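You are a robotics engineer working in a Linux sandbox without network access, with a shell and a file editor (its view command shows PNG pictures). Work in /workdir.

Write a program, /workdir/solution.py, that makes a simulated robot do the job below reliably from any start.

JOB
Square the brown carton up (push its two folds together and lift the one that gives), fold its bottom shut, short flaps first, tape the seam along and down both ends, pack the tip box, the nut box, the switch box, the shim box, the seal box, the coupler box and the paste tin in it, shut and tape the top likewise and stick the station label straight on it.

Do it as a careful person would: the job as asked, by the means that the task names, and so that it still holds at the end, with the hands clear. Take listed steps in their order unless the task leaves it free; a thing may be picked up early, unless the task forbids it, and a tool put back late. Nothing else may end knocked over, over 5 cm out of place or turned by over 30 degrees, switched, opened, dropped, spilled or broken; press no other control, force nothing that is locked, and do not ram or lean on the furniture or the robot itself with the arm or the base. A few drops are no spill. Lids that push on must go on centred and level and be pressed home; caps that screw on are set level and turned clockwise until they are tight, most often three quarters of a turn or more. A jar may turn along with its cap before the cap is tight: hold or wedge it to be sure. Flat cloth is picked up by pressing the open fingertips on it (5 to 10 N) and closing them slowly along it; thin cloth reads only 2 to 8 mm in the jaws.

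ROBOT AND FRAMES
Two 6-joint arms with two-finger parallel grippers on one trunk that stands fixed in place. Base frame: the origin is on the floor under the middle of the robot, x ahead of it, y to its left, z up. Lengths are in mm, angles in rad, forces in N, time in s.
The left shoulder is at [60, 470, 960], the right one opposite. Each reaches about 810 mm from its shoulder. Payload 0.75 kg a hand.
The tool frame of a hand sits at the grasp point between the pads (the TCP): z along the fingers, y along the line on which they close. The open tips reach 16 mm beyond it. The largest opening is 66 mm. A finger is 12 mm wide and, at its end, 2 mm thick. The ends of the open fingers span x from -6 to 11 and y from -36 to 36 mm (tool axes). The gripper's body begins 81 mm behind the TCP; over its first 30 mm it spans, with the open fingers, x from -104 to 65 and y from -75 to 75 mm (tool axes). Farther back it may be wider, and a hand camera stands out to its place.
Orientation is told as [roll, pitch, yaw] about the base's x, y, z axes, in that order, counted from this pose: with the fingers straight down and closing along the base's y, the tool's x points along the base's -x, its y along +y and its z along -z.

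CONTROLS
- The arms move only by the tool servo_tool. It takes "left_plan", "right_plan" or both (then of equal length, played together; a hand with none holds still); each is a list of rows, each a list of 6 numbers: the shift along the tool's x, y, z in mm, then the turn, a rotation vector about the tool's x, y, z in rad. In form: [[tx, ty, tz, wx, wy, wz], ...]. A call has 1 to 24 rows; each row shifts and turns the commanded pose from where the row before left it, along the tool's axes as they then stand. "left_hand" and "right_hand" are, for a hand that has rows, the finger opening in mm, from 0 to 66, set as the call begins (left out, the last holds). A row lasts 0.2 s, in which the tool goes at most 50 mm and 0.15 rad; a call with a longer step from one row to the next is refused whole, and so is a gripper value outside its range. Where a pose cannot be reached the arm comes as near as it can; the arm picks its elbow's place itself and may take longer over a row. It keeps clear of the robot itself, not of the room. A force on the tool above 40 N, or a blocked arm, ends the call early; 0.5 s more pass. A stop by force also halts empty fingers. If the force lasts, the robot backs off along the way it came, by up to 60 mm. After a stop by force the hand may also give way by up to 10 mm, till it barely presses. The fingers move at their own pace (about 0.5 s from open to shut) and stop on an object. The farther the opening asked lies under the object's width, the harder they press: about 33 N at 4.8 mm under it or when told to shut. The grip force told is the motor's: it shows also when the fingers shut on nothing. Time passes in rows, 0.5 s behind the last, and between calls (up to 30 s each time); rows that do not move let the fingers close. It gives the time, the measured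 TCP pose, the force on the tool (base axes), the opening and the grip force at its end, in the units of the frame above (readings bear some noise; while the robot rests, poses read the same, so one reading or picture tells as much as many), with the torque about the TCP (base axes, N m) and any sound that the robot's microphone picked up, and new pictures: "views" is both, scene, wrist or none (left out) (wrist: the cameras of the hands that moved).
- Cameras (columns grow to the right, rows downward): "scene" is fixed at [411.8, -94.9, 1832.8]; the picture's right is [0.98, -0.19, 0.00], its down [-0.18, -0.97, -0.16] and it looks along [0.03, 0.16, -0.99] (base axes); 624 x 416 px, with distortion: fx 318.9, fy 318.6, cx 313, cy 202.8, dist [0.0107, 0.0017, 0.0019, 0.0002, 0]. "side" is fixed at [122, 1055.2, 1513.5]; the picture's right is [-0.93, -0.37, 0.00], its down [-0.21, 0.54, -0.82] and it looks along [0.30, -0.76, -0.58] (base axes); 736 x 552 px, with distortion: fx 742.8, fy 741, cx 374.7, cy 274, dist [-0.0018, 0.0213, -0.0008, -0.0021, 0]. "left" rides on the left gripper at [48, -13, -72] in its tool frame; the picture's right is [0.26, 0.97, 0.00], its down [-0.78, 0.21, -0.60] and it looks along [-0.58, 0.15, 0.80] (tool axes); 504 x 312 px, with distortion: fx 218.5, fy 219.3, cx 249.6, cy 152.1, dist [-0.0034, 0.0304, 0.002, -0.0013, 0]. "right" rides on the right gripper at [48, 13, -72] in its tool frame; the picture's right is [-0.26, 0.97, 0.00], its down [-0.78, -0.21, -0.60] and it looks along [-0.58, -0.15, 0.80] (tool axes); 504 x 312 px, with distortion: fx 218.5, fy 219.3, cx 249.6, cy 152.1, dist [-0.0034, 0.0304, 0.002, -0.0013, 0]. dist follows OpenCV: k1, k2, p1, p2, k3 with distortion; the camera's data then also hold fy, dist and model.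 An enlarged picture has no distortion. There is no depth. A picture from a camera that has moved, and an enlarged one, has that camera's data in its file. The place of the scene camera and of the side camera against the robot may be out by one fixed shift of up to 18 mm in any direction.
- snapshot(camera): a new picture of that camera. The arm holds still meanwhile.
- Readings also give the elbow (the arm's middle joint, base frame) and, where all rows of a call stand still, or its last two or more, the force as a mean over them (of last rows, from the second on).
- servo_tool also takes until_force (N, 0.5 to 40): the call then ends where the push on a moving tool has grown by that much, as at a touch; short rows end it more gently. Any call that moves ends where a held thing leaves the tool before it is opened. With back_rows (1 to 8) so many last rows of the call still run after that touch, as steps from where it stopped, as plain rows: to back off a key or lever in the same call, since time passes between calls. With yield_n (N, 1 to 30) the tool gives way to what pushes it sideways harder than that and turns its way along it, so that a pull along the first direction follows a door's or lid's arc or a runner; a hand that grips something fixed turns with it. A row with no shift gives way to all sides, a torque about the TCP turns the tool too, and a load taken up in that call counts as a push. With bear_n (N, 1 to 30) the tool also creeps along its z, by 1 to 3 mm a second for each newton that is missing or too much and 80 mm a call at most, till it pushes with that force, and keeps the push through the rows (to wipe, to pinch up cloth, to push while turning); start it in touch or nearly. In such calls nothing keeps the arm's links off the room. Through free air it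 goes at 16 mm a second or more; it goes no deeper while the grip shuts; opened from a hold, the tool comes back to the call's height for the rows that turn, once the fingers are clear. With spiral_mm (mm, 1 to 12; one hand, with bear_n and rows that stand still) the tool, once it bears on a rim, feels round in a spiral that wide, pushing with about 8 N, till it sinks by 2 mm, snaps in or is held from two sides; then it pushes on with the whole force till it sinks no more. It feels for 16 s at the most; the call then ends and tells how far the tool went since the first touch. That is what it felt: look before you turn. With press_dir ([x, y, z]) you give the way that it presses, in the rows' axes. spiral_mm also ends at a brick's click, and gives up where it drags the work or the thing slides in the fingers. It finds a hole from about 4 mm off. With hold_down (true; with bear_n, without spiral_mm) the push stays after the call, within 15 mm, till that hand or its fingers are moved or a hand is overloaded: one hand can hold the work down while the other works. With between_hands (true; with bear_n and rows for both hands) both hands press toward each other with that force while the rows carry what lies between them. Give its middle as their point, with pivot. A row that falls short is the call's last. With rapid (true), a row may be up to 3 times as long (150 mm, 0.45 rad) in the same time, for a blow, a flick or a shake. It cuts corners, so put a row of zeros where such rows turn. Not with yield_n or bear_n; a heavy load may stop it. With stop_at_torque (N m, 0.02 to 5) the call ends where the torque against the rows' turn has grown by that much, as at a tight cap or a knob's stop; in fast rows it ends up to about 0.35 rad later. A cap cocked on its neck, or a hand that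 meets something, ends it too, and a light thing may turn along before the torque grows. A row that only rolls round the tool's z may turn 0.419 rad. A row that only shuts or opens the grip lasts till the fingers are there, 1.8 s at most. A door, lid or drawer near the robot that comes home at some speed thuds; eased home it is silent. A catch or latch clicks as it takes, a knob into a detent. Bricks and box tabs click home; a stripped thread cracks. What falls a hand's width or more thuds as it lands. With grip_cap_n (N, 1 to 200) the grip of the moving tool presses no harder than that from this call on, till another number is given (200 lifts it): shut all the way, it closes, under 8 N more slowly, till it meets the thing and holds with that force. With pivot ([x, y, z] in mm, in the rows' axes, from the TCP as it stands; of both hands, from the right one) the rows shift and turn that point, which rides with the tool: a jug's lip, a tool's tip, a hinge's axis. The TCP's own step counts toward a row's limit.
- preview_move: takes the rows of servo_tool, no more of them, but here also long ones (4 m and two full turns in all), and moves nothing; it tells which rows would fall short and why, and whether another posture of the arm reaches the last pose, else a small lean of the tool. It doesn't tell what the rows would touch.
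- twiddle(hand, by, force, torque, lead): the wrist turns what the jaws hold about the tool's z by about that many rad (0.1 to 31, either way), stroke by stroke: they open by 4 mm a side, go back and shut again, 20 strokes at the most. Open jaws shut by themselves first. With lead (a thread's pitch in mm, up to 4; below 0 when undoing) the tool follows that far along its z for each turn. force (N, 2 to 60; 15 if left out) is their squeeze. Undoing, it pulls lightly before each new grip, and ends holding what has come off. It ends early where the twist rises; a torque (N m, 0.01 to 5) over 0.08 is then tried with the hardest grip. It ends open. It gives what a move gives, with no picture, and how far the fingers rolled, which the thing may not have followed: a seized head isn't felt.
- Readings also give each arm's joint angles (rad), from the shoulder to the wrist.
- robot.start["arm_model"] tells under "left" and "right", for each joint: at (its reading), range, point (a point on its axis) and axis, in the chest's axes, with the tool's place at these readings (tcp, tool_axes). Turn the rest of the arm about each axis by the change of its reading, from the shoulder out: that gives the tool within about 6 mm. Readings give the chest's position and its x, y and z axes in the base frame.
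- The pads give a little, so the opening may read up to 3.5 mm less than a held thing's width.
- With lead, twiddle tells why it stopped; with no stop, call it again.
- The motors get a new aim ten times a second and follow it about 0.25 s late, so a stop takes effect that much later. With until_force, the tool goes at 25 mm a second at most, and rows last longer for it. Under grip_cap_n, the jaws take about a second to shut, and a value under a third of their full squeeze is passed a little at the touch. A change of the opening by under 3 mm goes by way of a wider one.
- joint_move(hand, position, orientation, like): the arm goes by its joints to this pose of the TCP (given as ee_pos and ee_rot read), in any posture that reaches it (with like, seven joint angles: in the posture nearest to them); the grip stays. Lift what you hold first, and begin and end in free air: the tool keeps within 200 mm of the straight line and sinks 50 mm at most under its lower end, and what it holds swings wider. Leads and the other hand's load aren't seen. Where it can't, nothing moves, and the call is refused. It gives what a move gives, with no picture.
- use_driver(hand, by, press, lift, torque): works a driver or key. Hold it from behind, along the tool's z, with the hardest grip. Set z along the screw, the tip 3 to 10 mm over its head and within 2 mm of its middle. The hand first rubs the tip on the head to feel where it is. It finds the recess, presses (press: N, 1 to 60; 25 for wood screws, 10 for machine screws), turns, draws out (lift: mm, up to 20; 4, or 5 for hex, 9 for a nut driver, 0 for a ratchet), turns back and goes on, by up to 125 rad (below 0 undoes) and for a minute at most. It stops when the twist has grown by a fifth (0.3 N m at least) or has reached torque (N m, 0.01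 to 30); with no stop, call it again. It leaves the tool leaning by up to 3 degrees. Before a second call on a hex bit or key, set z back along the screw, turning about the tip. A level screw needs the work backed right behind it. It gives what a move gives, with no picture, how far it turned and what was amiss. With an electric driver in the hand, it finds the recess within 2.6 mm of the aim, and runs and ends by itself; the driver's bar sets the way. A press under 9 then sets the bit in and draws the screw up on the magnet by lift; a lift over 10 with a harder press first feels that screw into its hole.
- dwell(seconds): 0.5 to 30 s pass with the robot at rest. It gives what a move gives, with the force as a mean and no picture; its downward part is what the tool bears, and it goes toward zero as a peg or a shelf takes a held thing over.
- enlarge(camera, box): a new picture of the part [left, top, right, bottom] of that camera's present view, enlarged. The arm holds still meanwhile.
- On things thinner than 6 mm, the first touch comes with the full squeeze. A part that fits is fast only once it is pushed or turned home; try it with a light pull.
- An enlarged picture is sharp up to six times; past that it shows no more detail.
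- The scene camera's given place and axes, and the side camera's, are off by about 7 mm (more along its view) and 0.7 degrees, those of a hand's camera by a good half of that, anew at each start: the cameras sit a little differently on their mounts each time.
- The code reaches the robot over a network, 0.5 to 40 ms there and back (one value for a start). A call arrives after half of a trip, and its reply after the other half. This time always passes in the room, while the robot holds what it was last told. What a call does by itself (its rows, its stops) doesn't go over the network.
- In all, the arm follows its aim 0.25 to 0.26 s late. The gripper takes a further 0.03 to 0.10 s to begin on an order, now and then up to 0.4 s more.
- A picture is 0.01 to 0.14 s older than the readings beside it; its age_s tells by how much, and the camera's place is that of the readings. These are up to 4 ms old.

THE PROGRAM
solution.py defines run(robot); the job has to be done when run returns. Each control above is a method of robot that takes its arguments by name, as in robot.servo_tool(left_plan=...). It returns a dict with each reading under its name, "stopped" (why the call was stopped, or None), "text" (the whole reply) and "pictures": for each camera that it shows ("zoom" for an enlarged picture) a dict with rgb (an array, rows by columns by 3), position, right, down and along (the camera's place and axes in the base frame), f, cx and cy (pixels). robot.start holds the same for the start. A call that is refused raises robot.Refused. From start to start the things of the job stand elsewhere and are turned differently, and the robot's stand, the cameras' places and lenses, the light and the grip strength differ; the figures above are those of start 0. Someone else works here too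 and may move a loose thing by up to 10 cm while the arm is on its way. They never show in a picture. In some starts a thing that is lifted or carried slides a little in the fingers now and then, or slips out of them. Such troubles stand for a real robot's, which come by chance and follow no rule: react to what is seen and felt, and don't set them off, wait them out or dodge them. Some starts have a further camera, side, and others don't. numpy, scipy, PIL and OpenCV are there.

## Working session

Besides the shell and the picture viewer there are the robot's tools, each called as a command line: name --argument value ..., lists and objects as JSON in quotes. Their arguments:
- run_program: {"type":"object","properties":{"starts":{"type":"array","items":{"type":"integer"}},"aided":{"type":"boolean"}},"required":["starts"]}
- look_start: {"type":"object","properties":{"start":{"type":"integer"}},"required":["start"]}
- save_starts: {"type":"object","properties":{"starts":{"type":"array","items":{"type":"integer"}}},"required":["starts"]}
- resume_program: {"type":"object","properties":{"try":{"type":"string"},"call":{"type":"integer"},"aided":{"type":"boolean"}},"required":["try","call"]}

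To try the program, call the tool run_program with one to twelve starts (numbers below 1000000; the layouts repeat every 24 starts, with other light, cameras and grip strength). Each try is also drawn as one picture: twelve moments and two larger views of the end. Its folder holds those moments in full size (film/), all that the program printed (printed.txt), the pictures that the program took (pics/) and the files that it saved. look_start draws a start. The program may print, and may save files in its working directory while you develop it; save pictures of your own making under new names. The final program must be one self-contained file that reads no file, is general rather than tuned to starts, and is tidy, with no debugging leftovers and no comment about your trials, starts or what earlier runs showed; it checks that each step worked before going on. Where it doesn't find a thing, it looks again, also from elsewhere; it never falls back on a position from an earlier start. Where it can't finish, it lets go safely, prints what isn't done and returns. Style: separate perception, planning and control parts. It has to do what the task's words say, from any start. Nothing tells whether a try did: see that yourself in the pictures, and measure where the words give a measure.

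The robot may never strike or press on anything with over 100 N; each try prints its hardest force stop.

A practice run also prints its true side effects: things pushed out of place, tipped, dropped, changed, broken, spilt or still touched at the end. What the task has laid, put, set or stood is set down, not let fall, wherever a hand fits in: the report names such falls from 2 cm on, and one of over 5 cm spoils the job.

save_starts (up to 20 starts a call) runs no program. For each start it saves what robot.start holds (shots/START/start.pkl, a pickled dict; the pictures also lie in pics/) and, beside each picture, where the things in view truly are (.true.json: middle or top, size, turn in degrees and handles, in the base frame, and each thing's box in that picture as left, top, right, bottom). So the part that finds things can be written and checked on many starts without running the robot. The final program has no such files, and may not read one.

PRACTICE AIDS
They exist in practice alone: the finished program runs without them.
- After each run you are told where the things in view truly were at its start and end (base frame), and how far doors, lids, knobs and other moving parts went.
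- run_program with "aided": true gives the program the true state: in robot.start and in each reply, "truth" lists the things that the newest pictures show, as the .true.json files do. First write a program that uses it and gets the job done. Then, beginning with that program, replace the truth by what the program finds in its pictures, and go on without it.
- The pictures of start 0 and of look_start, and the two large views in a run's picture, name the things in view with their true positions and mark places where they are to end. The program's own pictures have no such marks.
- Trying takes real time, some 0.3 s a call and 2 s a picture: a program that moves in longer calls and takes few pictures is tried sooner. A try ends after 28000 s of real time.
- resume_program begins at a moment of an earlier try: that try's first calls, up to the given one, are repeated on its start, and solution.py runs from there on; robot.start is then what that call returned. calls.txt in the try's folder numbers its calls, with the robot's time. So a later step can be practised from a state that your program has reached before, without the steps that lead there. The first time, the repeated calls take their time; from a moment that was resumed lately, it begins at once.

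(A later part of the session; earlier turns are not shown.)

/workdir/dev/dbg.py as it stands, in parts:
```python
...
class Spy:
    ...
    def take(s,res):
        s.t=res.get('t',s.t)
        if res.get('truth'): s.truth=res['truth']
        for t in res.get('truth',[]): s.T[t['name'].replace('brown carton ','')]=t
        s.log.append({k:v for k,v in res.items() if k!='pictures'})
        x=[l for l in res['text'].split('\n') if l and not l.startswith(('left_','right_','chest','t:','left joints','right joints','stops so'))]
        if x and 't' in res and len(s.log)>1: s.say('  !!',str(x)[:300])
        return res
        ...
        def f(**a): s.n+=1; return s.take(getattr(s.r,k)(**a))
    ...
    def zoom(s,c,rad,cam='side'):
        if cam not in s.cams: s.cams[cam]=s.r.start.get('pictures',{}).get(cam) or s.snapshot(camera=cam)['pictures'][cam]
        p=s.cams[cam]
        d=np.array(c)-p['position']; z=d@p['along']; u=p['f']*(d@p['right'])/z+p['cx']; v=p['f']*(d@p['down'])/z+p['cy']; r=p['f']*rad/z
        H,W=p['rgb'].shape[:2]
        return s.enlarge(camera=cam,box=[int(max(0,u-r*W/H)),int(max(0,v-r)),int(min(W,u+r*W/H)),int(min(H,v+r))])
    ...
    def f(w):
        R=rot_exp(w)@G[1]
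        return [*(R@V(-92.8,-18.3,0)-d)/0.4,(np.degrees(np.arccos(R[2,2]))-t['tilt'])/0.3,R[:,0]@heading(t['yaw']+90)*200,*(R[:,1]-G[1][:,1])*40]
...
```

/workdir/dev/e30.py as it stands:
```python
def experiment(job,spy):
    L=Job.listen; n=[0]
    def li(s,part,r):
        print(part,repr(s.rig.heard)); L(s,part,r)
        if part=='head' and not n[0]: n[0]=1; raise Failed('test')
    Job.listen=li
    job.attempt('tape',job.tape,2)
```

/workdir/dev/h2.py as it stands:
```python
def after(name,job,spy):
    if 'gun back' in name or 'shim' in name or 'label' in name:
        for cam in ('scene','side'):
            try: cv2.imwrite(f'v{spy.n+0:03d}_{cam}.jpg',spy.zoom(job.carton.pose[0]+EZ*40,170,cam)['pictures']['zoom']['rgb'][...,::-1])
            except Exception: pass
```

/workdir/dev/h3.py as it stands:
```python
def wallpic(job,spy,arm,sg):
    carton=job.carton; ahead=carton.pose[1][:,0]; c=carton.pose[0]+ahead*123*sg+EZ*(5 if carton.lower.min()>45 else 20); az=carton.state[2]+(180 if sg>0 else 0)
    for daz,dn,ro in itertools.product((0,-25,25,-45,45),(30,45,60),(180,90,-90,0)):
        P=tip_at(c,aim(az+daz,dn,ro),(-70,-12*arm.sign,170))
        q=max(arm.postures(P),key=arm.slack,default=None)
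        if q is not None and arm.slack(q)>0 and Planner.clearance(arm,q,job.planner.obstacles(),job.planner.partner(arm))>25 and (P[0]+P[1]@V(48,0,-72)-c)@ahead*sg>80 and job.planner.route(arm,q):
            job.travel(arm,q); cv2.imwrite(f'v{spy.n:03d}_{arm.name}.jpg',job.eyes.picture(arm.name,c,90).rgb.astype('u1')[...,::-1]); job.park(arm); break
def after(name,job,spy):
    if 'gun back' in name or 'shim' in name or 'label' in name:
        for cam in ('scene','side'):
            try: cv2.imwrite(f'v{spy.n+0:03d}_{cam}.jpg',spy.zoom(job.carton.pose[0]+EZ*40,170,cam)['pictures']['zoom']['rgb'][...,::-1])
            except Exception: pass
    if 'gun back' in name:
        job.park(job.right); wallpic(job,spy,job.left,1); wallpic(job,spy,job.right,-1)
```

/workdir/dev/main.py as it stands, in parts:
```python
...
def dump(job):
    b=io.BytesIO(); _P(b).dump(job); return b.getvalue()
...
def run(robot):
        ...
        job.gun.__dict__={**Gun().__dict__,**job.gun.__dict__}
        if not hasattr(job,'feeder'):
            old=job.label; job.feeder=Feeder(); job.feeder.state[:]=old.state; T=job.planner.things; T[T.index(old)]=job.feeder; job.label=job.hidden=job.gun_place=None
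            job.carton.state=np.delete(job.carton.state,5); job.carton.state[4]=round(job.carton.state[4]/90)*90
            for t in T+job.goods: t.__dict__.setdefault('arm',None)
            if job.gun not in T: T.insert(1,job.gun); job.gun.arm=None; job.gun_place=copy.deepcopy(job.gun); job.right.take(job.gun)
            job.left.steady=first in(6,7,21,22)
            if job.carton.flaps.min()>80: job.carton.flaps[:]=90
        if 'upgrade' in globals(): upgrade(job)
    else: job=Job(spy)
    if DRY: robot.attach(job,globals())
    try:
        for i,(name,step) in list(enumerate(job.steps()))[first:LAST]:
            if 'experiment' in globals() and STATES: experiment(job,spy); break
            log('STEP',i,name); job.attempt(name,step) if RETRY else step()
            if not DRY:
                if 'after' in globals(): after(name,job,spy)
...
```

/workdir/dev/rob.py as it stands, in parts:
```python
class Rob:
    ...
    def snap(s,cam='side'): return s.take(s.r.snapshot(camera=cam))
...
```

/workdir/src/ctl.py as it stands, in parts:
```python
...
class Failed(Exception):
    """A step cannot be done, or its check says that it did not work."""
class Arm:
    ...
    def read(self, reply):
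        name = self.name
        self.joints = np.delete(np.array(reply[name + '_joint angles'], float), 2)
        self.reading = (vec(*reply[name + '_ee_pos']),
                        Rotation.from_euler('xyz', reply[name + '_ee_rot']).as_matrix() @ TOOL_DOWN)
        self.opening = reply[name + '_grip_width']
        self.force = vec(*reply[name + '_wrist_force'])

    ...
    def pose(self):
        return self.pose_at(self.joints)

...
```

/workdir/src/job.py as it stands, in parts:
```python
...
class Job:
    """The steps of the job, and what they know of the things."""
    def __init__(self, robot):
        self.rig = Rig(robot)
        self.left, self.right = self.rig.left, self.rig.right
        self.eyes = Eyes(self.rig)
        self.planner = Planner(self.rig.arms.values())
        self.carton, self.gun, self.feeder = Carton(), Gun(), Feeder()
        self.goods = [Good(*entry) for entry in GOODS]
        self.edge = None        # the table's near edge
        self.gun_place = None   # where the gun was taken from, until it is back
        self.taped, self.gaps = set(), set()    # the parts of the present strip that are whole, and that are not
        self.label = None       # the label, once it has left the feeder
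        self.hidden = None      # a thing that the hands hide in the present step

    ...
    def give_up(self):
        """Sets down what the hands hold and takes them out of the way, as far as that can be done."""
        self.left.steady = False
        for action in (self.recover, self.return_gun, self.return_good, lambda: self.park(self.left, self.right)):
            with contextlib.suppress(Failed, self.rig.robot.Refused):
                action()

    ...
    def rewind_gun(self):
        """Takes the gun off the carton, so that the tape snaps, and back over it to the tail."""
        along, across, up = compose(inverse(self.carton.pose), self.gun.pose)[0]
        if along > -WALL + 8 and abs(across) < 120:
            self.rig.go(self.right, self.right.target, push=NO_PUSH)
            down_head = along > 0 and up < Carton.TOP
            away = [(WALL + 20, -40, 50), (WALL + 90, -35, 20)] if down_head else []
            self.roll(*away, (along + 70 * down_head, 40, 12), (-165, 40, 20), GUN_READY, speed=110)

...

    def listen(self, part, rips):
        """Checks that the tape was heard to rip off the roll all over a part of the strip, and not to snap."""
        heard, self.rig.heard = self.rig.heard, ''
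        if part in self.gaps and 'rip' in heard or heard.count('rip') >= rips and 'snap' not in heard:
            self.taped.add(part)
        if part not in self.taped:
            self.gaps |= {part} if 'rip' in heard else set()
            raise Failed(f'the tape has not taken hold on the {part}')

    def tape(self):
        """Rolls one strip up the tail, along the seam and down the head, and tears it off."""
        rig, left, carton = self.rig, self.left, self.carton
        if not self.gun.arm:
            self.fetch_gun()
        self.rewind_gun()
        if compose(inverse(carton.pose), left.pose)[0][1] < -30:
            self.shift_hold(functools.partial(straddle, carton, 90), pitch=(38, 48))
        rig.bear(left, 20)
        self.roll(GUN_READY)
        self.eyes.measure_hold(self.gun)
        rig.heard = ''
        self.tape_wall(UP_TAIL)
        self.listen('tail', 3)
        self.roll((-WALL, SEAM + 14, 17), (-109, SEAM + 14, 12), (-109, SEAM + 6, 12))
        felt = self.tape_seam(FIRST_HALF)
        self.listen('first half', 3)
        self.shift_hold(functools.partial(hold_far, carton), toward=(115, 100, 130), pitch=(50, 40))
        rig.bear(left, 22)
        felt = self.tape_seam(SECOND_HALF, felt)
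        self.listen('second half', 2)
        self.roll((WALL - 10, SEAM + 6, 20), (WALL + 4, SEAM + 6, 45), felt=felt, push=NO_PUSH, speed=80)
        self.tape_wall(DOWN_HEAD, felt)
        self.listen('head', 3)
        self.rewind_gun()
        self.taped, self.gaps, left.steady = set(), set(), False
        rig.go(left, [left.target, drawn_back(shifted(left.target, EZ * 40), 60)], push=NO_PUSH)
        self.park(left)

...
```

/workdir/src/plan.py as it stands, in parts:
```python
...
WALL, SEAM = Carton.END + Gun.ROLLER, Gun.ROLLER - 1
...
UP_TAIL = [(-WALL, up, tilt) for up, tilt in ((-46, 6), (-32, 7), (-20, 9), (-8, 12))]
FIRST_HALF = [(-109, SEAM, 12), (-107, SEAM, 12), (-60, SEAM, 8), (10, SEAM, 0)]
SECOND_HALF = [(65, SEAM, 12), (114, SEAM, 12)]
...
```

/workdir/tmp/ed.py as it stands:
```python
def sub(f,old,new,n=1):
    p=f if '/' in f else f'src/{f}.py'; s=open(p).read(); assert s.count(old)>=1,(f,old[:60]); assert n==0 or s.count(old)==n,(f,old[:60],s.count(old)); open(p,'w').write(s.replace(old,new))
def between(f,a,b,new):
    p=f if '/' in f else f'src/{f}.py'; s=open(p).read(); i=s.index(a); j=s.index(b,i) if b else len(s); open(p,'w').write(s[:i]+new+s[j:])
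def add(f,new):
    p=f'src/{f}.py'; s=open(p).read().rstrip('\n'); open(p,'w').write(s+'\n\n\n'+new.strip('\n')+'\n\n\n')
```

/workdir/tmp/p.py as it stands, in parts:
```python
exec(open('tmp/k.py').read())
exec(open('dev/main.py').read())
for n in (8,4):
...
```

resume_program --try "050_start5" --call 213 --aided true

```text
start 5: the program ran to its end; ended at 344 s after 14 calls; force stops 0; side effects: spares back bottom is still touched; spares front bottom is still touched; spares gun is still touched; picture: runs/058_start5/film.png
truly, at the start (base frame, mm): brown carton middle [354.0, 113.0, 742.0], turned -69.0 degrees; tip box middle [288.0, 299.0, 756.0], turned -112.0 degrees; brown carton inside top [312.0, 97.0, 828.0], turned -69.0 degrees; nut box middle [286.0, 424.0, 758.0], turned -112.0 degrees; switch box middle [375.0, 306.0, 754.0], turned -68.0 degrees; shim box middle [398.0, 400.0, 751.0], turned -88.0 degrees; seal box middle [469.0, 326.0, 755.0], turned -81.0 degrees; coupler box middle [493.0, 426.0, 755.0], turned -119.0 degrees; paste tin middle [551.0, 311.0, 757.0], turned -91.0 degrees; station label middle [328.0, -451.0, 815.0], turned -120.0 degrees; brown carton back bottom flap middle [327.0, -79.0, 752.0], turned to 0.0 degrees (shut 90.0, open 0.0); brown carton front bottom flap middle [266.0, 79.0, 742.0], turned to 0.0 degrees (shut 90.0, open 0.0); brown carton left bottom flap middle [257.0, 113.0, 749.0], turned to 0.0 degrees (shut 90.0, open 0.0); brown carton back wall middle [414.0, -46.0, 752.0], turned to 178.0 degrees (shut 90.0, open 0.0); brown carton left wall middle [341.0, 146.0, 749.0], turned to 2.0 degrees (shut 90.0, open 0.0); brown carton back top flap middle [502.0, -12.0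, 752.0], turned to 0.0 degrees (shut 90.0, open 0.0)
truly, at the end (base frame, mm): brown carton middle [349.0, -132.0, 876.0], turned -21.0 degrees; tip box middle [288.0, 299.0, 756.0], turned -112.0 degrees; brown carton inside top [380.0, -51.0, 921.0], turned -21.0 degrees; nut box middle [286.0, 424.0, 758.0], turned -112.0 degrees; switch box middle [375.0, 306.0, 754.0], turned -68.0 degrees; shim box middle [398.0, 400.0, 751.0], turned -88.0 degrees; seal box middle [469.0, 326.0, 755.0], turned -81.0 degrees; coupler box middle [493.0, 426.0, 755.0], turned -119.0 degrees; paste tin middle [551.0, 311.0, 757.0], turned -91.0 degrees; station label middle [328.0, -451.0, 815.0], turned -120.0 degrees; brown carton left bottom flap middle [309.0, -25.0, 923.0], turned to 90.0 degrees (shut 90.0, open 0.0); red tape gun middle [528.0, -112.0, 1066.0], turned -18.0 degrees; brown carton front bottom flap middle [365.0, -92.0, 927.0], turned to 90.3 degrees (shut 90.0, open 0.0); brown carton left wall middle [269.0, -8.0, 876.0], turned to 87.8 degrees (shut 90.0, open 0.0); brown carton back bottom flap middle [402.0, -12.0, 927.0], turned to 90.3 degrees (shut 90.0, open 0.0); brown carton back wall middle [417.0, 28.0, 876.0], turned to 92.2 degrees (shut 90.0, open 0.0)
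truly, parts that move: brown carton back bottom flap turns from 90 (shut) to 0 (open) degrees: 0 at the start, 0 to 90.3 on the way, 90.3 at the end; brown carton front bottom flap turns from 90 (shut) to 0 (open) degrees: 0 at the start, 0 to 90.3 on the way, 90.3 at the end; brown carton left bottom flap turns from 90 (shut) to 0 (open) degrees: 0 at the start, 0 to 90 on the way, 90 at the end; brown carton back wall turns from 90 (shut) to 0 (open) degrees: 178 at the start, 92.2 to 178 on the way, 92.2 at the end; brown carton left wall turns from 90 (shut) to 0 (open) degrees: 2 at the start, 2 to 87.8 on the way, 87.8 at the end; brown carton back top flap turns from 90 (shut) to 0 (open) degrees: 0 at the start, 0 to 0 on the way, 0 at the end
tail 'ripriprip'
FAIL 7 taping the bottom AttributeError("'Job' object has no attribute 'gaps'") line ['experiment:2163', 'attempt:1374', 'tape:1782'] call 223
```

```bash
cd /workdir && ./tl 058_start5; grep -h "hold [TF]\|see tape" runs/058_start5/dev.txt | cut -c1-200
```

```text
215 -156 -15 -45 t6 s-1.3 F0.3 g(-2 -1 -4)  | 217 -134 0 -45 t6 s0.9 F0.0 g(3 2 0)  | 218 -131 -1 -49 t7 s-0.9 F2.9 g(-2 4 -3)  | 219 -133 3 -46 t6 s-1.0 F5.9 g(4 -3 -4) RIP | 220 -132 5 -32 t6 s-1.4 F7.7 g(4 -4 -3) RIP | 221 -130 6 -22 t8 s-1.3 F6.0 g(-1 -2 -5)  | 222 -131 5 -8 t12 s-1.1 F6.0 g(0 -3 -5) RIP | 223 -134 1 -12 t12 s0.2 F0.4 g(-1 0 -4)  | [216 335s] hold True 0.40 26 [-176.7   34.5   -3.6   31.7] true [-176.2   30.9   -3.6] 31.6 roller err [ 0.8 -2.6 -0.1]Traceback (most recent call last):
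  File "/workdir/./tl", line 7, in <module>
    if 'heard' in l: h=re.search(r"heard: ([^']*)",l)[1]
                       ~~~~~~~~~~~~~~~~~~~~~~~~~~~~~~^^^
TypeError: 'NoneType' object is not subscriptable
```

```bash
cd /workdir && python3 - <<'E'
exec(open('tmp/ed.py').read())
between('job',"    def listen","    def tape(self)",'''    def listen(self, part, rips):
        """Checks that the tape was heard to rip off the roll all along a part of the strip, and not to snap.

        A second pass is silent where the tape already lies.
        """
        passes = self.sounds.setdefault(part, [])
        passes.append(self.rig.heard)
        heard, self.rig.heard = ''.join(passes), ''
        if 'rip' not in heard or len(passes) == 1 and (heard.count('rip') < rips or 'snap' in heard):
            raise Failed(f'the tape has not taken hold all over the {part}')

''')
sub('job',"self.taped, self.gaps, left.steady = set(), set(), False","self.sounds, left.steady = {}, False")
sub('job',"self.taped, self.gaps = set(), set()    # the parts of the present strip that are whole, and that are not","self.sounds = {}        # what was heard at each pass over each part of the present strip of tape")
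sub('dev/main.py',"        if 'upgrade' in globals()","        _E=Eyes; globals()['Eyes']=lambda r:None; job.__dict__={**Job(spy).__dict__,**job.__dict__}; globals()['Eyes']=_E\n        if 'upgrade' in globals()")
sub('./tl',"if 'heard' in l","if 'heard: ' in l")
E
./mk e30.py runs/050_start5:7
```

```text
runs/050_start5 call 213
```

resume_program --try "050_start5" --call 213 --aided true

```text
start 5: the program ran to its end; ended at 469 s after 84 calls; force stops 0; side effects: spares gun is still touched; picture: runs/059_start5/film.png
truly, at the start (base frame, mm): brown carton middle [354.0, 113.0, 742.0], turned -69.0 degrees; tip box middle [288.0, 299.0, 756.0], turned -112.0 degrees; brown carton inside top [312.0, 97.0, 828.0], turned -69.0 degrees; nut box middle [286.0, 424.0, 758.0], turned -112.0 degrees; switch box middle [375.0, 306.0, 754.0], turned -68.0 degrees; shim box middle [398.0, 400.0, 751.0], turned -88.0 degrees; seal box middle [469.0, 326.0, 755.0], turned -81.0 degrees; coupler box middle [493.0, 426.0, 755.0], turned -119.0 degrees; paste tin middle [551.0, 311.0, 757.0], turned -91.0 degrees; station label middle [328.0, -451.0, 815.0], turned -120.0 degrees; brown carton back bottom flap middle [327.0, -79.0, 752.0], turned to 0.0 degrees (shut 90.0, open 0.0); brown carton front bottom flap middle [266.0, 79.0, 742.0], turned to 0.0 degrees (shut 90.0, open 0.0); brown carton left bottom flap middle [257.0, 113.0, 749.0], turned to 0.0 degrees (shut 90.0, open 0.0); brown carton back wall middle [414.0, -46.0, 752.0], turned to 178.0 degrees (shut 90.0, open 0.0); brown carton left wall middle [341.0, 146.0, 749.0], turned to 2.0 degrees (shut 90.0, open 0.0); brown carton back top flap middle [502.0, -12.0,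 752.0], turned to 0.0 degrees (shut 90.0, open 0.0)
truly, at the end (base frame, mm): brown carton middle [351.0, -128.0, 876.0], turned -21.0 degrees; tip box middle [288.0, 299.0, 756.0], turned -112.0 degrees; brown carton inside top [381.0, -47.0, 921.0], turned -21.0 degrees; nut box middle [286.0, 424.0, 758.0], turned -112.0 degrees; switch box middle [375.0, 306.0, 754.0], turned -68.0 degrees; shim box middle [398.0, 400.0, 751.0], turned -88.0 degrees; seal box middle [469.0, 326.0, 755.0], turned -81.0 degrees; coupler box middle [493.0, 426.0, 755.0], turned -119.0 degrees; paste tin middle [551.0, 311.0, 757.0], turned -91.0 degrees; station label middle [328.0, -451.0, 815.0], turned -120.0 degrees; red tape gun middle [564.0, -121.0, 1021.0], turned -6.0 degrees; brown carton right bottom flap middle [458.0, -74.0, 923.0], turned to 90.0 degrees (shut 90.0, open 0.0); brown carton right wall middle [498.0, -91.0, 876.0], turned to 87.8 degrees (shut 90.0, open 0.0); brown carton back bottom flap middle [403.0, -8.0, 927.0], turned to 90.3 degrees (shut 90.0, open 0.0); brown carton front bottom flap middle [366.0, -87.0, 927.0], turned to 90.2 degrees (shut 90.0, open 0.0); brown carton back wall middle [418.0, 32.0, 876.0], turned to 92.2 degrees (shut 90.0, open 0.0)
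truly, parts that move: brown carton back bottom flap turns from 90 (shut) to 0 (open) degrees: 0 at the start, 0 to 90.3 on the way, 90.3 at the end; brown carton front bottom flap turns from 90 (shut) to 0 (open) degrees: 0 at the start, 0 to 90.3 on the way, 90.2 at the end; brown carton left bottom flap turns from 90 (shut) to 0 (open) degrees: 0 at the start, 0 to 90 on the way, 90 at the end; brown carton back wall turns from 90 (shut) to 0 (open) degrees: 178 at the start, 92.2 to 178 on the way, 92.2 at the end; brown carton left wall turns from 90 (shut) to 0 (open) degrees: 2 at the start, 2 to 87.8 on the way, 87.8 at the end; brown carton back top flap turns from 90 (shut) to 0 (open) degrees: 0 at the start, 0 to 0 on the way, 0 at the end; brown carton right bottom flap turns from 90 (shut) to 0 (open) degrees: 90 at the start, 90 to 90 on the way, 90 at the end; brown carton right wall turns from 90 (shut) to 0 (open) degrees: 87.8 at the start, 87.8 to 87.8 on the way, 87.8 at the end
tail 'ripriprip'
first half 'ripriprip, rip'
second half 'riprip, rip'
head 'ripriprip'
While tape: test
tail 'ripriprip'
first half 'ripriprip, rip'
second half 'riprip, rip'
head 'ripriprip'
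OK t=469 real=253
```

```bash
cd /workdir && ./tl 059_start5; grep -h "hold [TF]\|see tape" runs/059_start5/dev.txt | cut -c1-200; ./mk h2.py runs/050_start7:24
```

```text
215 -155 -15 -45 t6 s-1.3 F0.2 g(-2 0 -5)  | 217 -135 0 -47 t6 s0.8 F0.1 g(2 4 -1)  | 218 -131 2 -49 t6 s-1.0 F2.9 g(-2 3 -2)  | 219 -132 3 -47 t6 s-0.8 F6.0 g(4 -1 -4) RIP | 220 -132 2 -32 t6 s-1.1 F7.9 g(6 -2 -3) RIP | 221 -132 5 -22 t9 s-1.7 F5.8 g(-1 -2 -4)  | 222 -131 5 -12 t12 s-1.1 F5.7 g(-1 -2 -6) RIP | 223 -133 3 -14 t11 s0.0 F0.4 g(0 0 -4)  | 224 -107 0 12 t11 s1.7 F0.0 g(1 2 -2)  | 225 -105 0 11 t11 s0.6 F0.0 g(2 2 2) RIP | 226 -105 0 11 t11 s1.6 F0.5 g(3 1 0)  | 227 -64 3 11 t8 s1.6 F1.5 g(6 -3 1) RIP | 228 10 5 12 t-1 s0.6 F1.4 g(2 -1 1) RIP, RIP | 237 63 4 11 t12 s1.0 F1.4 g(5 -1 -1) RIP | 238 110 4 10 t12 s-0.4 F1.6 g(7 -2 0) RIP, RIP | 239 144 2 12 t44 s0.2 F0.4 g(-4 3 -4)  | 240 139 4 -16 t51 s0.2 F0.4 g(-3 1 -7)  | 241 139 3 -13 t48 s0.4 F3.5 g(-2 0 -8) RIP | 242 138 1 -10 t50 s2.1 F6.5 g(-5 2 -12)  | 243 138 1 -18 t51 s2.4 F6.5 g(-4 1 -10)  | 244 136 3 -30 t53 s2.0 F5.9 g(-3 0 -9) RIP | 245 139 4 -48 t52 s2.2 F6.0 g(-3 0 -10) RIP | 246 145 4 -65 t48 s1.4 F0.7 g(2 -2 -5)  | 247 145 5 -65 t48 s1.9 F0.7 g(2 -2 -5)  | 248 192 33 -32 t48 s0.9 F0.8 g(-1 3 -2)  | 250 193 33 -32 t47 s0.7 F0.8 g(-1 4 -1)  | 252 -147 -1 -49 t3 s-0.1 F0.5 g(1 1 -2) SNAP | 258 -148 1 -48 t3 s-0.2 F0.5 g(2 1 -2)  | 260 -131 2 -51 t4 s0.3 F1.0 g(1 -3 -2)  | 261 -131 -3 -52 t6 s-1.0 F2.7 g(-3 4 -4)  | 262 -131 0 -50 t5 s-1.8 F5.9 g(4 -1 -5) RIP | 263 -131 0 -37 t6 s-1.1 F7.3 g(5 -3 -6) RIP | 264 -130 2 -23 t8 s-2.6 F5.8 g(1 -1 -4)  | 265 -132 0 -12 t12 s-0.8 F6.6 g(1 -1 -5) RIP | 266 -133 -1 -16 t11 s-0.6 F0.5 g(0 2 -2)  | 267 -108 0 12 t12 s-0.9 F0.7 g(0 1 0) RIP | 268 -107 -1 11 t11 s0.7 F0.0 g(1 2 6)  | 269 -106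 1 10 t11 s0.1 F0.1 g(2 0 -1)  | 270 -61 4 11 t8 s0.4 F1.1 g(3 -3 1) RIP | 271 8 3 11 t-0 s1.2 F1.4 g(3 -2 0) RIP, RIP | 279 64 5 11 t11 s-0.0 F1.0 g(4 0 0) RIP | 280 111 5 11 t12 s-1.5 F1.5 g(5 1 1) RIP, RIP | 281 140 3 15 t44 s0.1 F0.4 g(-4 4 -2)  | 282 138 8 -15 t50 s0.2 F0.3 g(-6 1 -7)  | 283 138 4 -13 t48 s1.1 F4.2 g(-4 2 -11) RIP | 284 136 3 -4 t49 s2.8 F6.3 g(-6 4 -9)  | 285 137 6 -19 t51 s3.5 F6.6 g(-6 1 -9)  | 286 138 6 -32 t52 s3.4 F6.1 g(-5 2 -9) RIP | 287 138 6 -46 t52 s3.4 F6.5 g(-5 2 -7) RIP | 288 144 7 -62 t48 s2.1 F0.3 g(0 -1 -4)  | 289 144 7 -62 t48 s2.1 F0.3 g(0 -1 -4)  | 291 -149 2 -54 t3 s-1.4 F0.5 g(2 1 -3) SNAP | 
[216 335s] hold True 0.38 25 [-175.6   34.5   -3.6   31.6] true [-175.4   31.4   -4.1] 31.6 roller err [ 0.4 -1.9 -1.1]
[259 408s] hold True 0.34 22 [-177.    34.5   -4.8   32.1] true [-179.5   31.1   -3.5] 31.8 roller err [-0.6  9.   2.5]
runs/050_start7 call 505
```

```bash
cd /workdir && python3 - <<'E'
exec(open('tmp/ed.py').read())
between('job',"    def listen","    def tape(self)",'''    def listen(self, part, rips):
        """Checks that the tape was heard to rip off the roll all along a part of the strip, and not to snap."""
        heard, self.rig.heard = self.rig.heard, ''
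        if heard.count('rip') < rips or 'snap' in heard:
            raise Failed(f'the tape has not taken hold all over the {part}')

''')
sub('job',"self.sounds, left.steady = {}, False","left.steady = False")
sub('job',"        self.sounds = {}        # what was heard at each pass over each part of the present strip of tape\n","")
sub('job',"along > -WALL + 8 and","along > -WALL - 12 and")
sub('job',"(-109, SEAM + 14, 12), (-109, SEAM + 6, 12)","(-111, SEAM + 14, 12), (-111, SEAM + 6, 12)")
sub('plan',"(-109, SEAM, 12), (-107, SEAM, 12)","(-111, SEAM, 12), (-109, SEAM, 12)")
sub('job',"self.listen('first half', 3)","self.listen('first half of the seam', 3)")
sub('job',"self.listen('second half', 2)","self.listen('second half of the seam', 2)")
E
./mk h2.py runs/050_start7:24
```

```text
runs/050_start7 call 505
```

resume_program --try "050_start7" --call 505 --aided true

```text
refused: call: 1 to 504 in that try
```

```bash
cd /workdir && ./dl 060_start7 505 600 170 | grep -v "plan right" ; ./vv 2 runs/060_start7/v*
```

```text
awk: fatal: cannot open file `runs/060_start7/dev.txt' for reading: No such file or directory
Traceback (most recent call last):
  File "/workdir/./vv", line 9, in <module>
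    cv2.imwrite('tmp/a.png',M)
    ~~~~~~~~~~~^^^^^^^^^^^^^^^
cv2.error: OpenCV(4.12.0) /io/opencv/modules/imgcodecs/src/loadsave.cpp:1146: error: (-215:Assertion failed) !_img.empty() in function 'imwrite'
```

```bash
cd /workdir && tail -8 runs/050_start7/calls.txt | cut -c1-110; grep -n "class Spy" -A32 dev/dbg.py
```

```text
497 828.5 s servo_tool
498 829.9 s servo_tool
499 831.6 s servo_tool
500 831.6 s enlarge
501 831.6 s enlarge
502 832.6 s dwell
503 832.6 s enlarge
504 832.7 s enlarge
5:class Spy:
6-    "wraps the robot: keeps truth and a log"
7-    def __init__(s,robot):
8-        s.r=robot; s.Refused=robot.Refused; s.log=[]; s.T={}; s.truth=[]; s.cams={}; s.n=0; s.t=0; s.say=print
9-        s.start=robot.start if 't' in robot.start else s.dwell(seconds=0.5)
10-        s.take(s.start)
11-    def take(s,res):
12-        s.t=res.get('t',s.t)
13-        if res.get('truth'): s.truth=res['truth']
14-        for t in res.get('truth',[]): s.T[t['name'].replace('brown carton ','')]=t
15-        s.log.append({k:v for k,v in res.items() if k!='pictures'})
16-        x=[l for l in res['text'].split('\n') if l and not l.startswith(('left_','right_','chest','t:','left joints','right joints','stops so'))]
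17-        if x and 't' in res and len(s.log)>1: s.say('  !!',str(x)[:300])
18-        return res
19-    def __getattr__(s,k):
20-        if k.startswith('_'): raise AttributeError(k)
21-        def f(**a): s.n+=1; return s.take(getattr(s.r,k)(**a))
22-        return f
23-    def save(s): pickle.dump(s.log,open('log.pkl','wb'))
24-    def zoom(s,c,rad,cam='side'):
25-        if cam not in s.cams: s.cams[cam]=s.r.start.get('pictures',{}).get(cam) or s.snapshot(camera=cam)['pictures'][cam]
26-        p=s.cams[cam]
27-        d=np.array(c)-p['position']; z=d@p['along']; u=p['f']*(d@p['right'])/z+p['cx']; v=p['f']*(d@p['down'])/z+p['cy']; r=p['f']*rad/z
28-        H,W=p['rgb'].shape[:2]
29-        return s.enlarge(camera=cam,box=[int(max(0,u-r*W/H)),int(max(0,v-r)),int(min(W,u+r*W/H)),int(min(H,v+r))])
30-    def carton(s,show=True):
31-        c,R,a,ang,res=true_carton(s.truth)
32-        if show: print('     C',c,'u az %.1f el %.1f'%(azimuth(R[:,0]),np.degrees(np.arcsin(R[2,0]))),'w',(R[:,2]*100).round(),'a',a,' '.join(f'{k}={v:.0f}' for k,v in sorted(ang.items())))
33-        return c,R,(90 if "DRY" in globals() else a),ang
34-def show(rig,*hs):
35-    for h in hs:
36-        a=rig.arms[{'l':'left','r':'right'}[h]]; print(f'#{rig.robot.n}',h,'tip',a.tip,'give',a.give,'F',a.force,'g',a.opening)
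37-def jump(rig,arm,pose,then=(),branch=None):
```

```bash
cd /workdir && python3 - <<'E'
exec(open('tmp/ed.py').read())
sub('dev/dbg.py',"def f(**a): s.n+=1; return s.take(getattr(s.r,k)(**a))","def f(**a): r=getattr(s.r,k)(**a); s.n+=1; return s.take(r)")
E
./mk h2.py runs/050_start7:24
```

```text
runs/050_start7 call 505
```

resume_program --try "050_start7" --call 502 --aided true

```text
start 7: the program ran to its end; ended at 880 s after 36 calls; force stops 5, the hardest at 44 N; side effects: none; picture: runs/060_start7/film.png
truly, at the start (base frame, mm): tip box middle [295.0, 316.0, 756.0], turned -87.0 degrees; brown carton inside top [299.0, 101.0, 828.0], turned -76.0 degrees; nut box middle [309.0, 432.0, 758.0], turned -92.0 degrees; switch box middle [391.0, 309.0, 754.0], turned -102.0 degrees; shim box middle [377.0, 441.0, 751.0], turned -86.0 degrees; seal box middle [482.0, 294.0, 755.0], turned -95.0 degrees; coupler box middle [467.0, 407.0, 755.0], turned -86.0 degrees; paste tin middle [565.0, 326.0, 757.0], turned -58.0 degrees; station label middle [365.0, -486.0, 815.0], turned -106.0 degrees; brown carton back wall middle [383.0, -53.0, 752.0], turned to 178.0 degrees (shut 90.0, open 0.0); brown carton back bottom flap middle [292.0, -76.0, 752.0], turned to 0.0 degrees (shut 90.0, open 0.0); brown carton right wall middle [392.0, -88.0, 745.0], turned to 2.0 degrees (shut 90.0, open 0.0); brown carton back top flap middle [474.0, -31.0, 752.0], turned to 0.0 degrees (shut 90.0, open 0.0); brown carton right bottom flap middle [304.0, -109.0, 745.0], turned to -0.0 degrees (shut 90.0, open 0.0); brown carton right top flap middle [479.0, -66.0, 745.0], turned to -0.0 degrees (shut 90.0, open 0.0); brown carton front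 bottom flap middle [252.0, 89.0, 742.0], turned to 0.0 degrees (shut 90.0, open 0.0)
truly, at the end (base frame, mm): brown carton middle [504.0, -98.0, 792.0], turned 64.0 degrees; brown carton inside top [582.0, -136.0, 748.0], turned 64.0 degrees; nut box middle [561.0, -215.0, 765.0], turned -119.0 degrees; switch box middle [631.0, -169.0, 759.0], turned 78.0 degrees; shim box middle [436.0, 276.0, 751.0], turned -177.0 degrees; seal box middle [655.0, -89.0, 762.0], turned 67.0 degrees; paste tin middle [585.0, -62.0, 764.0], turned 110.0 degrees; station label middle [365.0, -487.0, 815.0], turned -106.0 degrees; brown carton front top flap middle [503.0, -98.0, 886.0], turned to -1.4 degrees (shut 90.0, open 0.0); red tape gun middle [398.0, -256.0, 769.0], turned 150.0 degrees; brown carton left top flap middle [544.0, -216.0, 864.0], turned to 55.2 degrees (shut 90.0, open 0.0); brown carton front bottom flap middle [542.0, -117.0, 742.0], turned to 90.0 degrees (shut 90.0, open 0.0)
truly, parts that move: brown carton back wall turns from 90 (shut) to 0 (open) degrees: 178 at the start, 88.3 to 178 on the way, 88.9 at the end; brown carton back bottom flap turns from 90 (shut) to 0 (open) degrees: 0 at the start, 0 to 90.3 on the way, 90 at the end; brown carton right wall turns from 90 (shut) to 0 (open) degrees: 2 at the start, 2 to 91.7 on the way, 91.1 at the end; brown carton back top flap turns from 90 (shut) to 0 (open) degrees: 0 at the start, -1.8 to 0 on the way, -1.8 at the end; brown carton right bottom flap turns from 90 (shut) to 0 (open) degrees: -0 at the start, -0 to 90 on the way, 89.7 at the end; brown carton right top flap turns from 90 (shut) to 0 (open) degrees: -0 at the start, -0 to -0 on the way, -0 at the end; brown carton front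 bottom flap turns from 90 (shut) to 0 (open) degrees: 0 at the start, 0 to 90.3 on the way, 90 at the end; brown carton left bottom flap turns from 90 (shut) to 0 (open) degrees: 90 at the start, 89.7 to 90 on the way, 89.7 at the end
FAIL 24 sticking the label on Failed('the carton is not to be seen') line ['stick_label:1882', 'find:1458'] call 537
```

```bash
cd /workdir; R=$(ls runs | tail -1); ./dl $R 505 600 170 | grep -v "plan right" ; ./vv 2 runs/$R/v*
```

```text
[506 831s] STEP 24 sticking the label on
[508 831s] see carton False 0.15 19 [382.6 -47.2 140.7 87.9 0 90 90 90 90] ERR [-198.8 90.4 -103.4 -3.2 0.1 91.4 34.8 _ _]
[511 837s] see carton False 0.42 48 [382.6 -47.2 140.7 87.9 0 90 90 90 90] ERR None
[514 842s] see carton False 0.30 35 [382.6 -47.2 140.7 87.9 0 90 90 90 90] ERR [-199.5 89.6 -103.1 -2.1 0 91.4 34.8 _ _]
[518 846s] see carton False 0.04 4 [382.6 -47.2 140.7 87.9 0 90 90 90 90] ERR [-198.7 90.2 -103.6 -3.2 0 91.4 34.8 91.8 _]
[521 850s] see carton False 0.20 8 [382.6 -47.2 140.7 87.9 0 90 90 90 90] ERR [-198.7 90.2 -103.6 -3.2 0 91.4 34.8 91.8 _]
[524 856s] see carton False 0.33 29 [382.6 -47.2 140.7 87.9 0 90 90 90 90] ERR [-198.7 90.4 -103.5 -3.2 0 91.4 34.8 _ _]
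[527 861s] see carton False 0.11 10 [382.6 -47.2 140.7 87.9 0 90 90 90 90] ERR [-198.8 90.4 -103.4 -3.2 0.1 91.4 34.8 _ _]
[530 864s] see carton False 0.19 14 [382.6 -47.2 140.7 87.9 0 90 90 90 90] ERR [-198.8 90.4 -103.4 -3.2 0.1 91.4 34.8 _ _]
[533 871s] see carton False 0.04 4 [382.6 -47.2 140.7 87.9 0 90 90 90 90] ERR [-198.7 90.2 -103.6 -3.2 0 91.4 34.8 91.8 _]
[537 879s] see carton False 0.21 21 [382.6 -47.2 140.7 87.9 0 90 90 90 90] ERR [-199.3 89.5 -103.2 -2.1 0.1 91.4 34.8 _ _]
[537 879s] Traceback (most recent call last):
 File "solution.py", line 2141, in run
 log('STEP',i,name); job.attempt(name,step) if RETRY else step()
 ~~~~^^
 File "solution.py", line 1882, in stick_label
 self.find(carton)
 ~~~~~~~~~^^^^^^^^
 File "solution.py", line 1458, in find
 raise Failed(f'the {thing.name} is not to be seen')
<run_path>.Failed: the carton is not to be seen

[537] PRINT FAIL 24 sticking the label on Failed('the carton is not to be seen') line ['stick_label:1882', 'find:1458'] call 537Traceback (most recent call last):
  File "/workdir/./vv", line 9, in <module>
    cv2.imwrite('tmp/a.png',M)
    ~~~~~~~~~~~^^^^^^^^^^^^^^^
cv2.error: OpenCV(4.12.0) /io/opencv/modules/imgcodecs/src/loadsave.cpp:1146: error: (-215:Assertion failed) !_img.empty() in function 'imwrite'
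```

```bash
cd /workdir && cat >> dev/h3.py <<'E'
def onmove(job,spy,left,right):
    if job.label and right is not None and not getattr(job,'nlab',0)>3:
        job.nlab=getattr(job,'nlab',0)+1
        for cam in ('scene','side'):
            try:
                d=spy.zoom(job.right.tip+job.right.pose[1][:,2]*30,130,cam)['pictures']['zoom']; cv2.imwrite(f'w{spy.n:03d}_{cam}.jpg',d['rgb'][...,::-1])
                if cam=='scene': pickle.dump((d,dump(job),spy.T.get('station label')),open(f'lab{spy.n}.pkl','wb'))
            except Exception: pass
E
./mk retry h3.py && ./dry 7
```

```text
7: carry [390 -60 150] {'force': 5}; carry [390 -60 150] {'force': 10}; 19 l0.19 touch_wall; pair 0.66 0.67 [-35, -90, 0, 1, 42]; OK t=875 real=21
```

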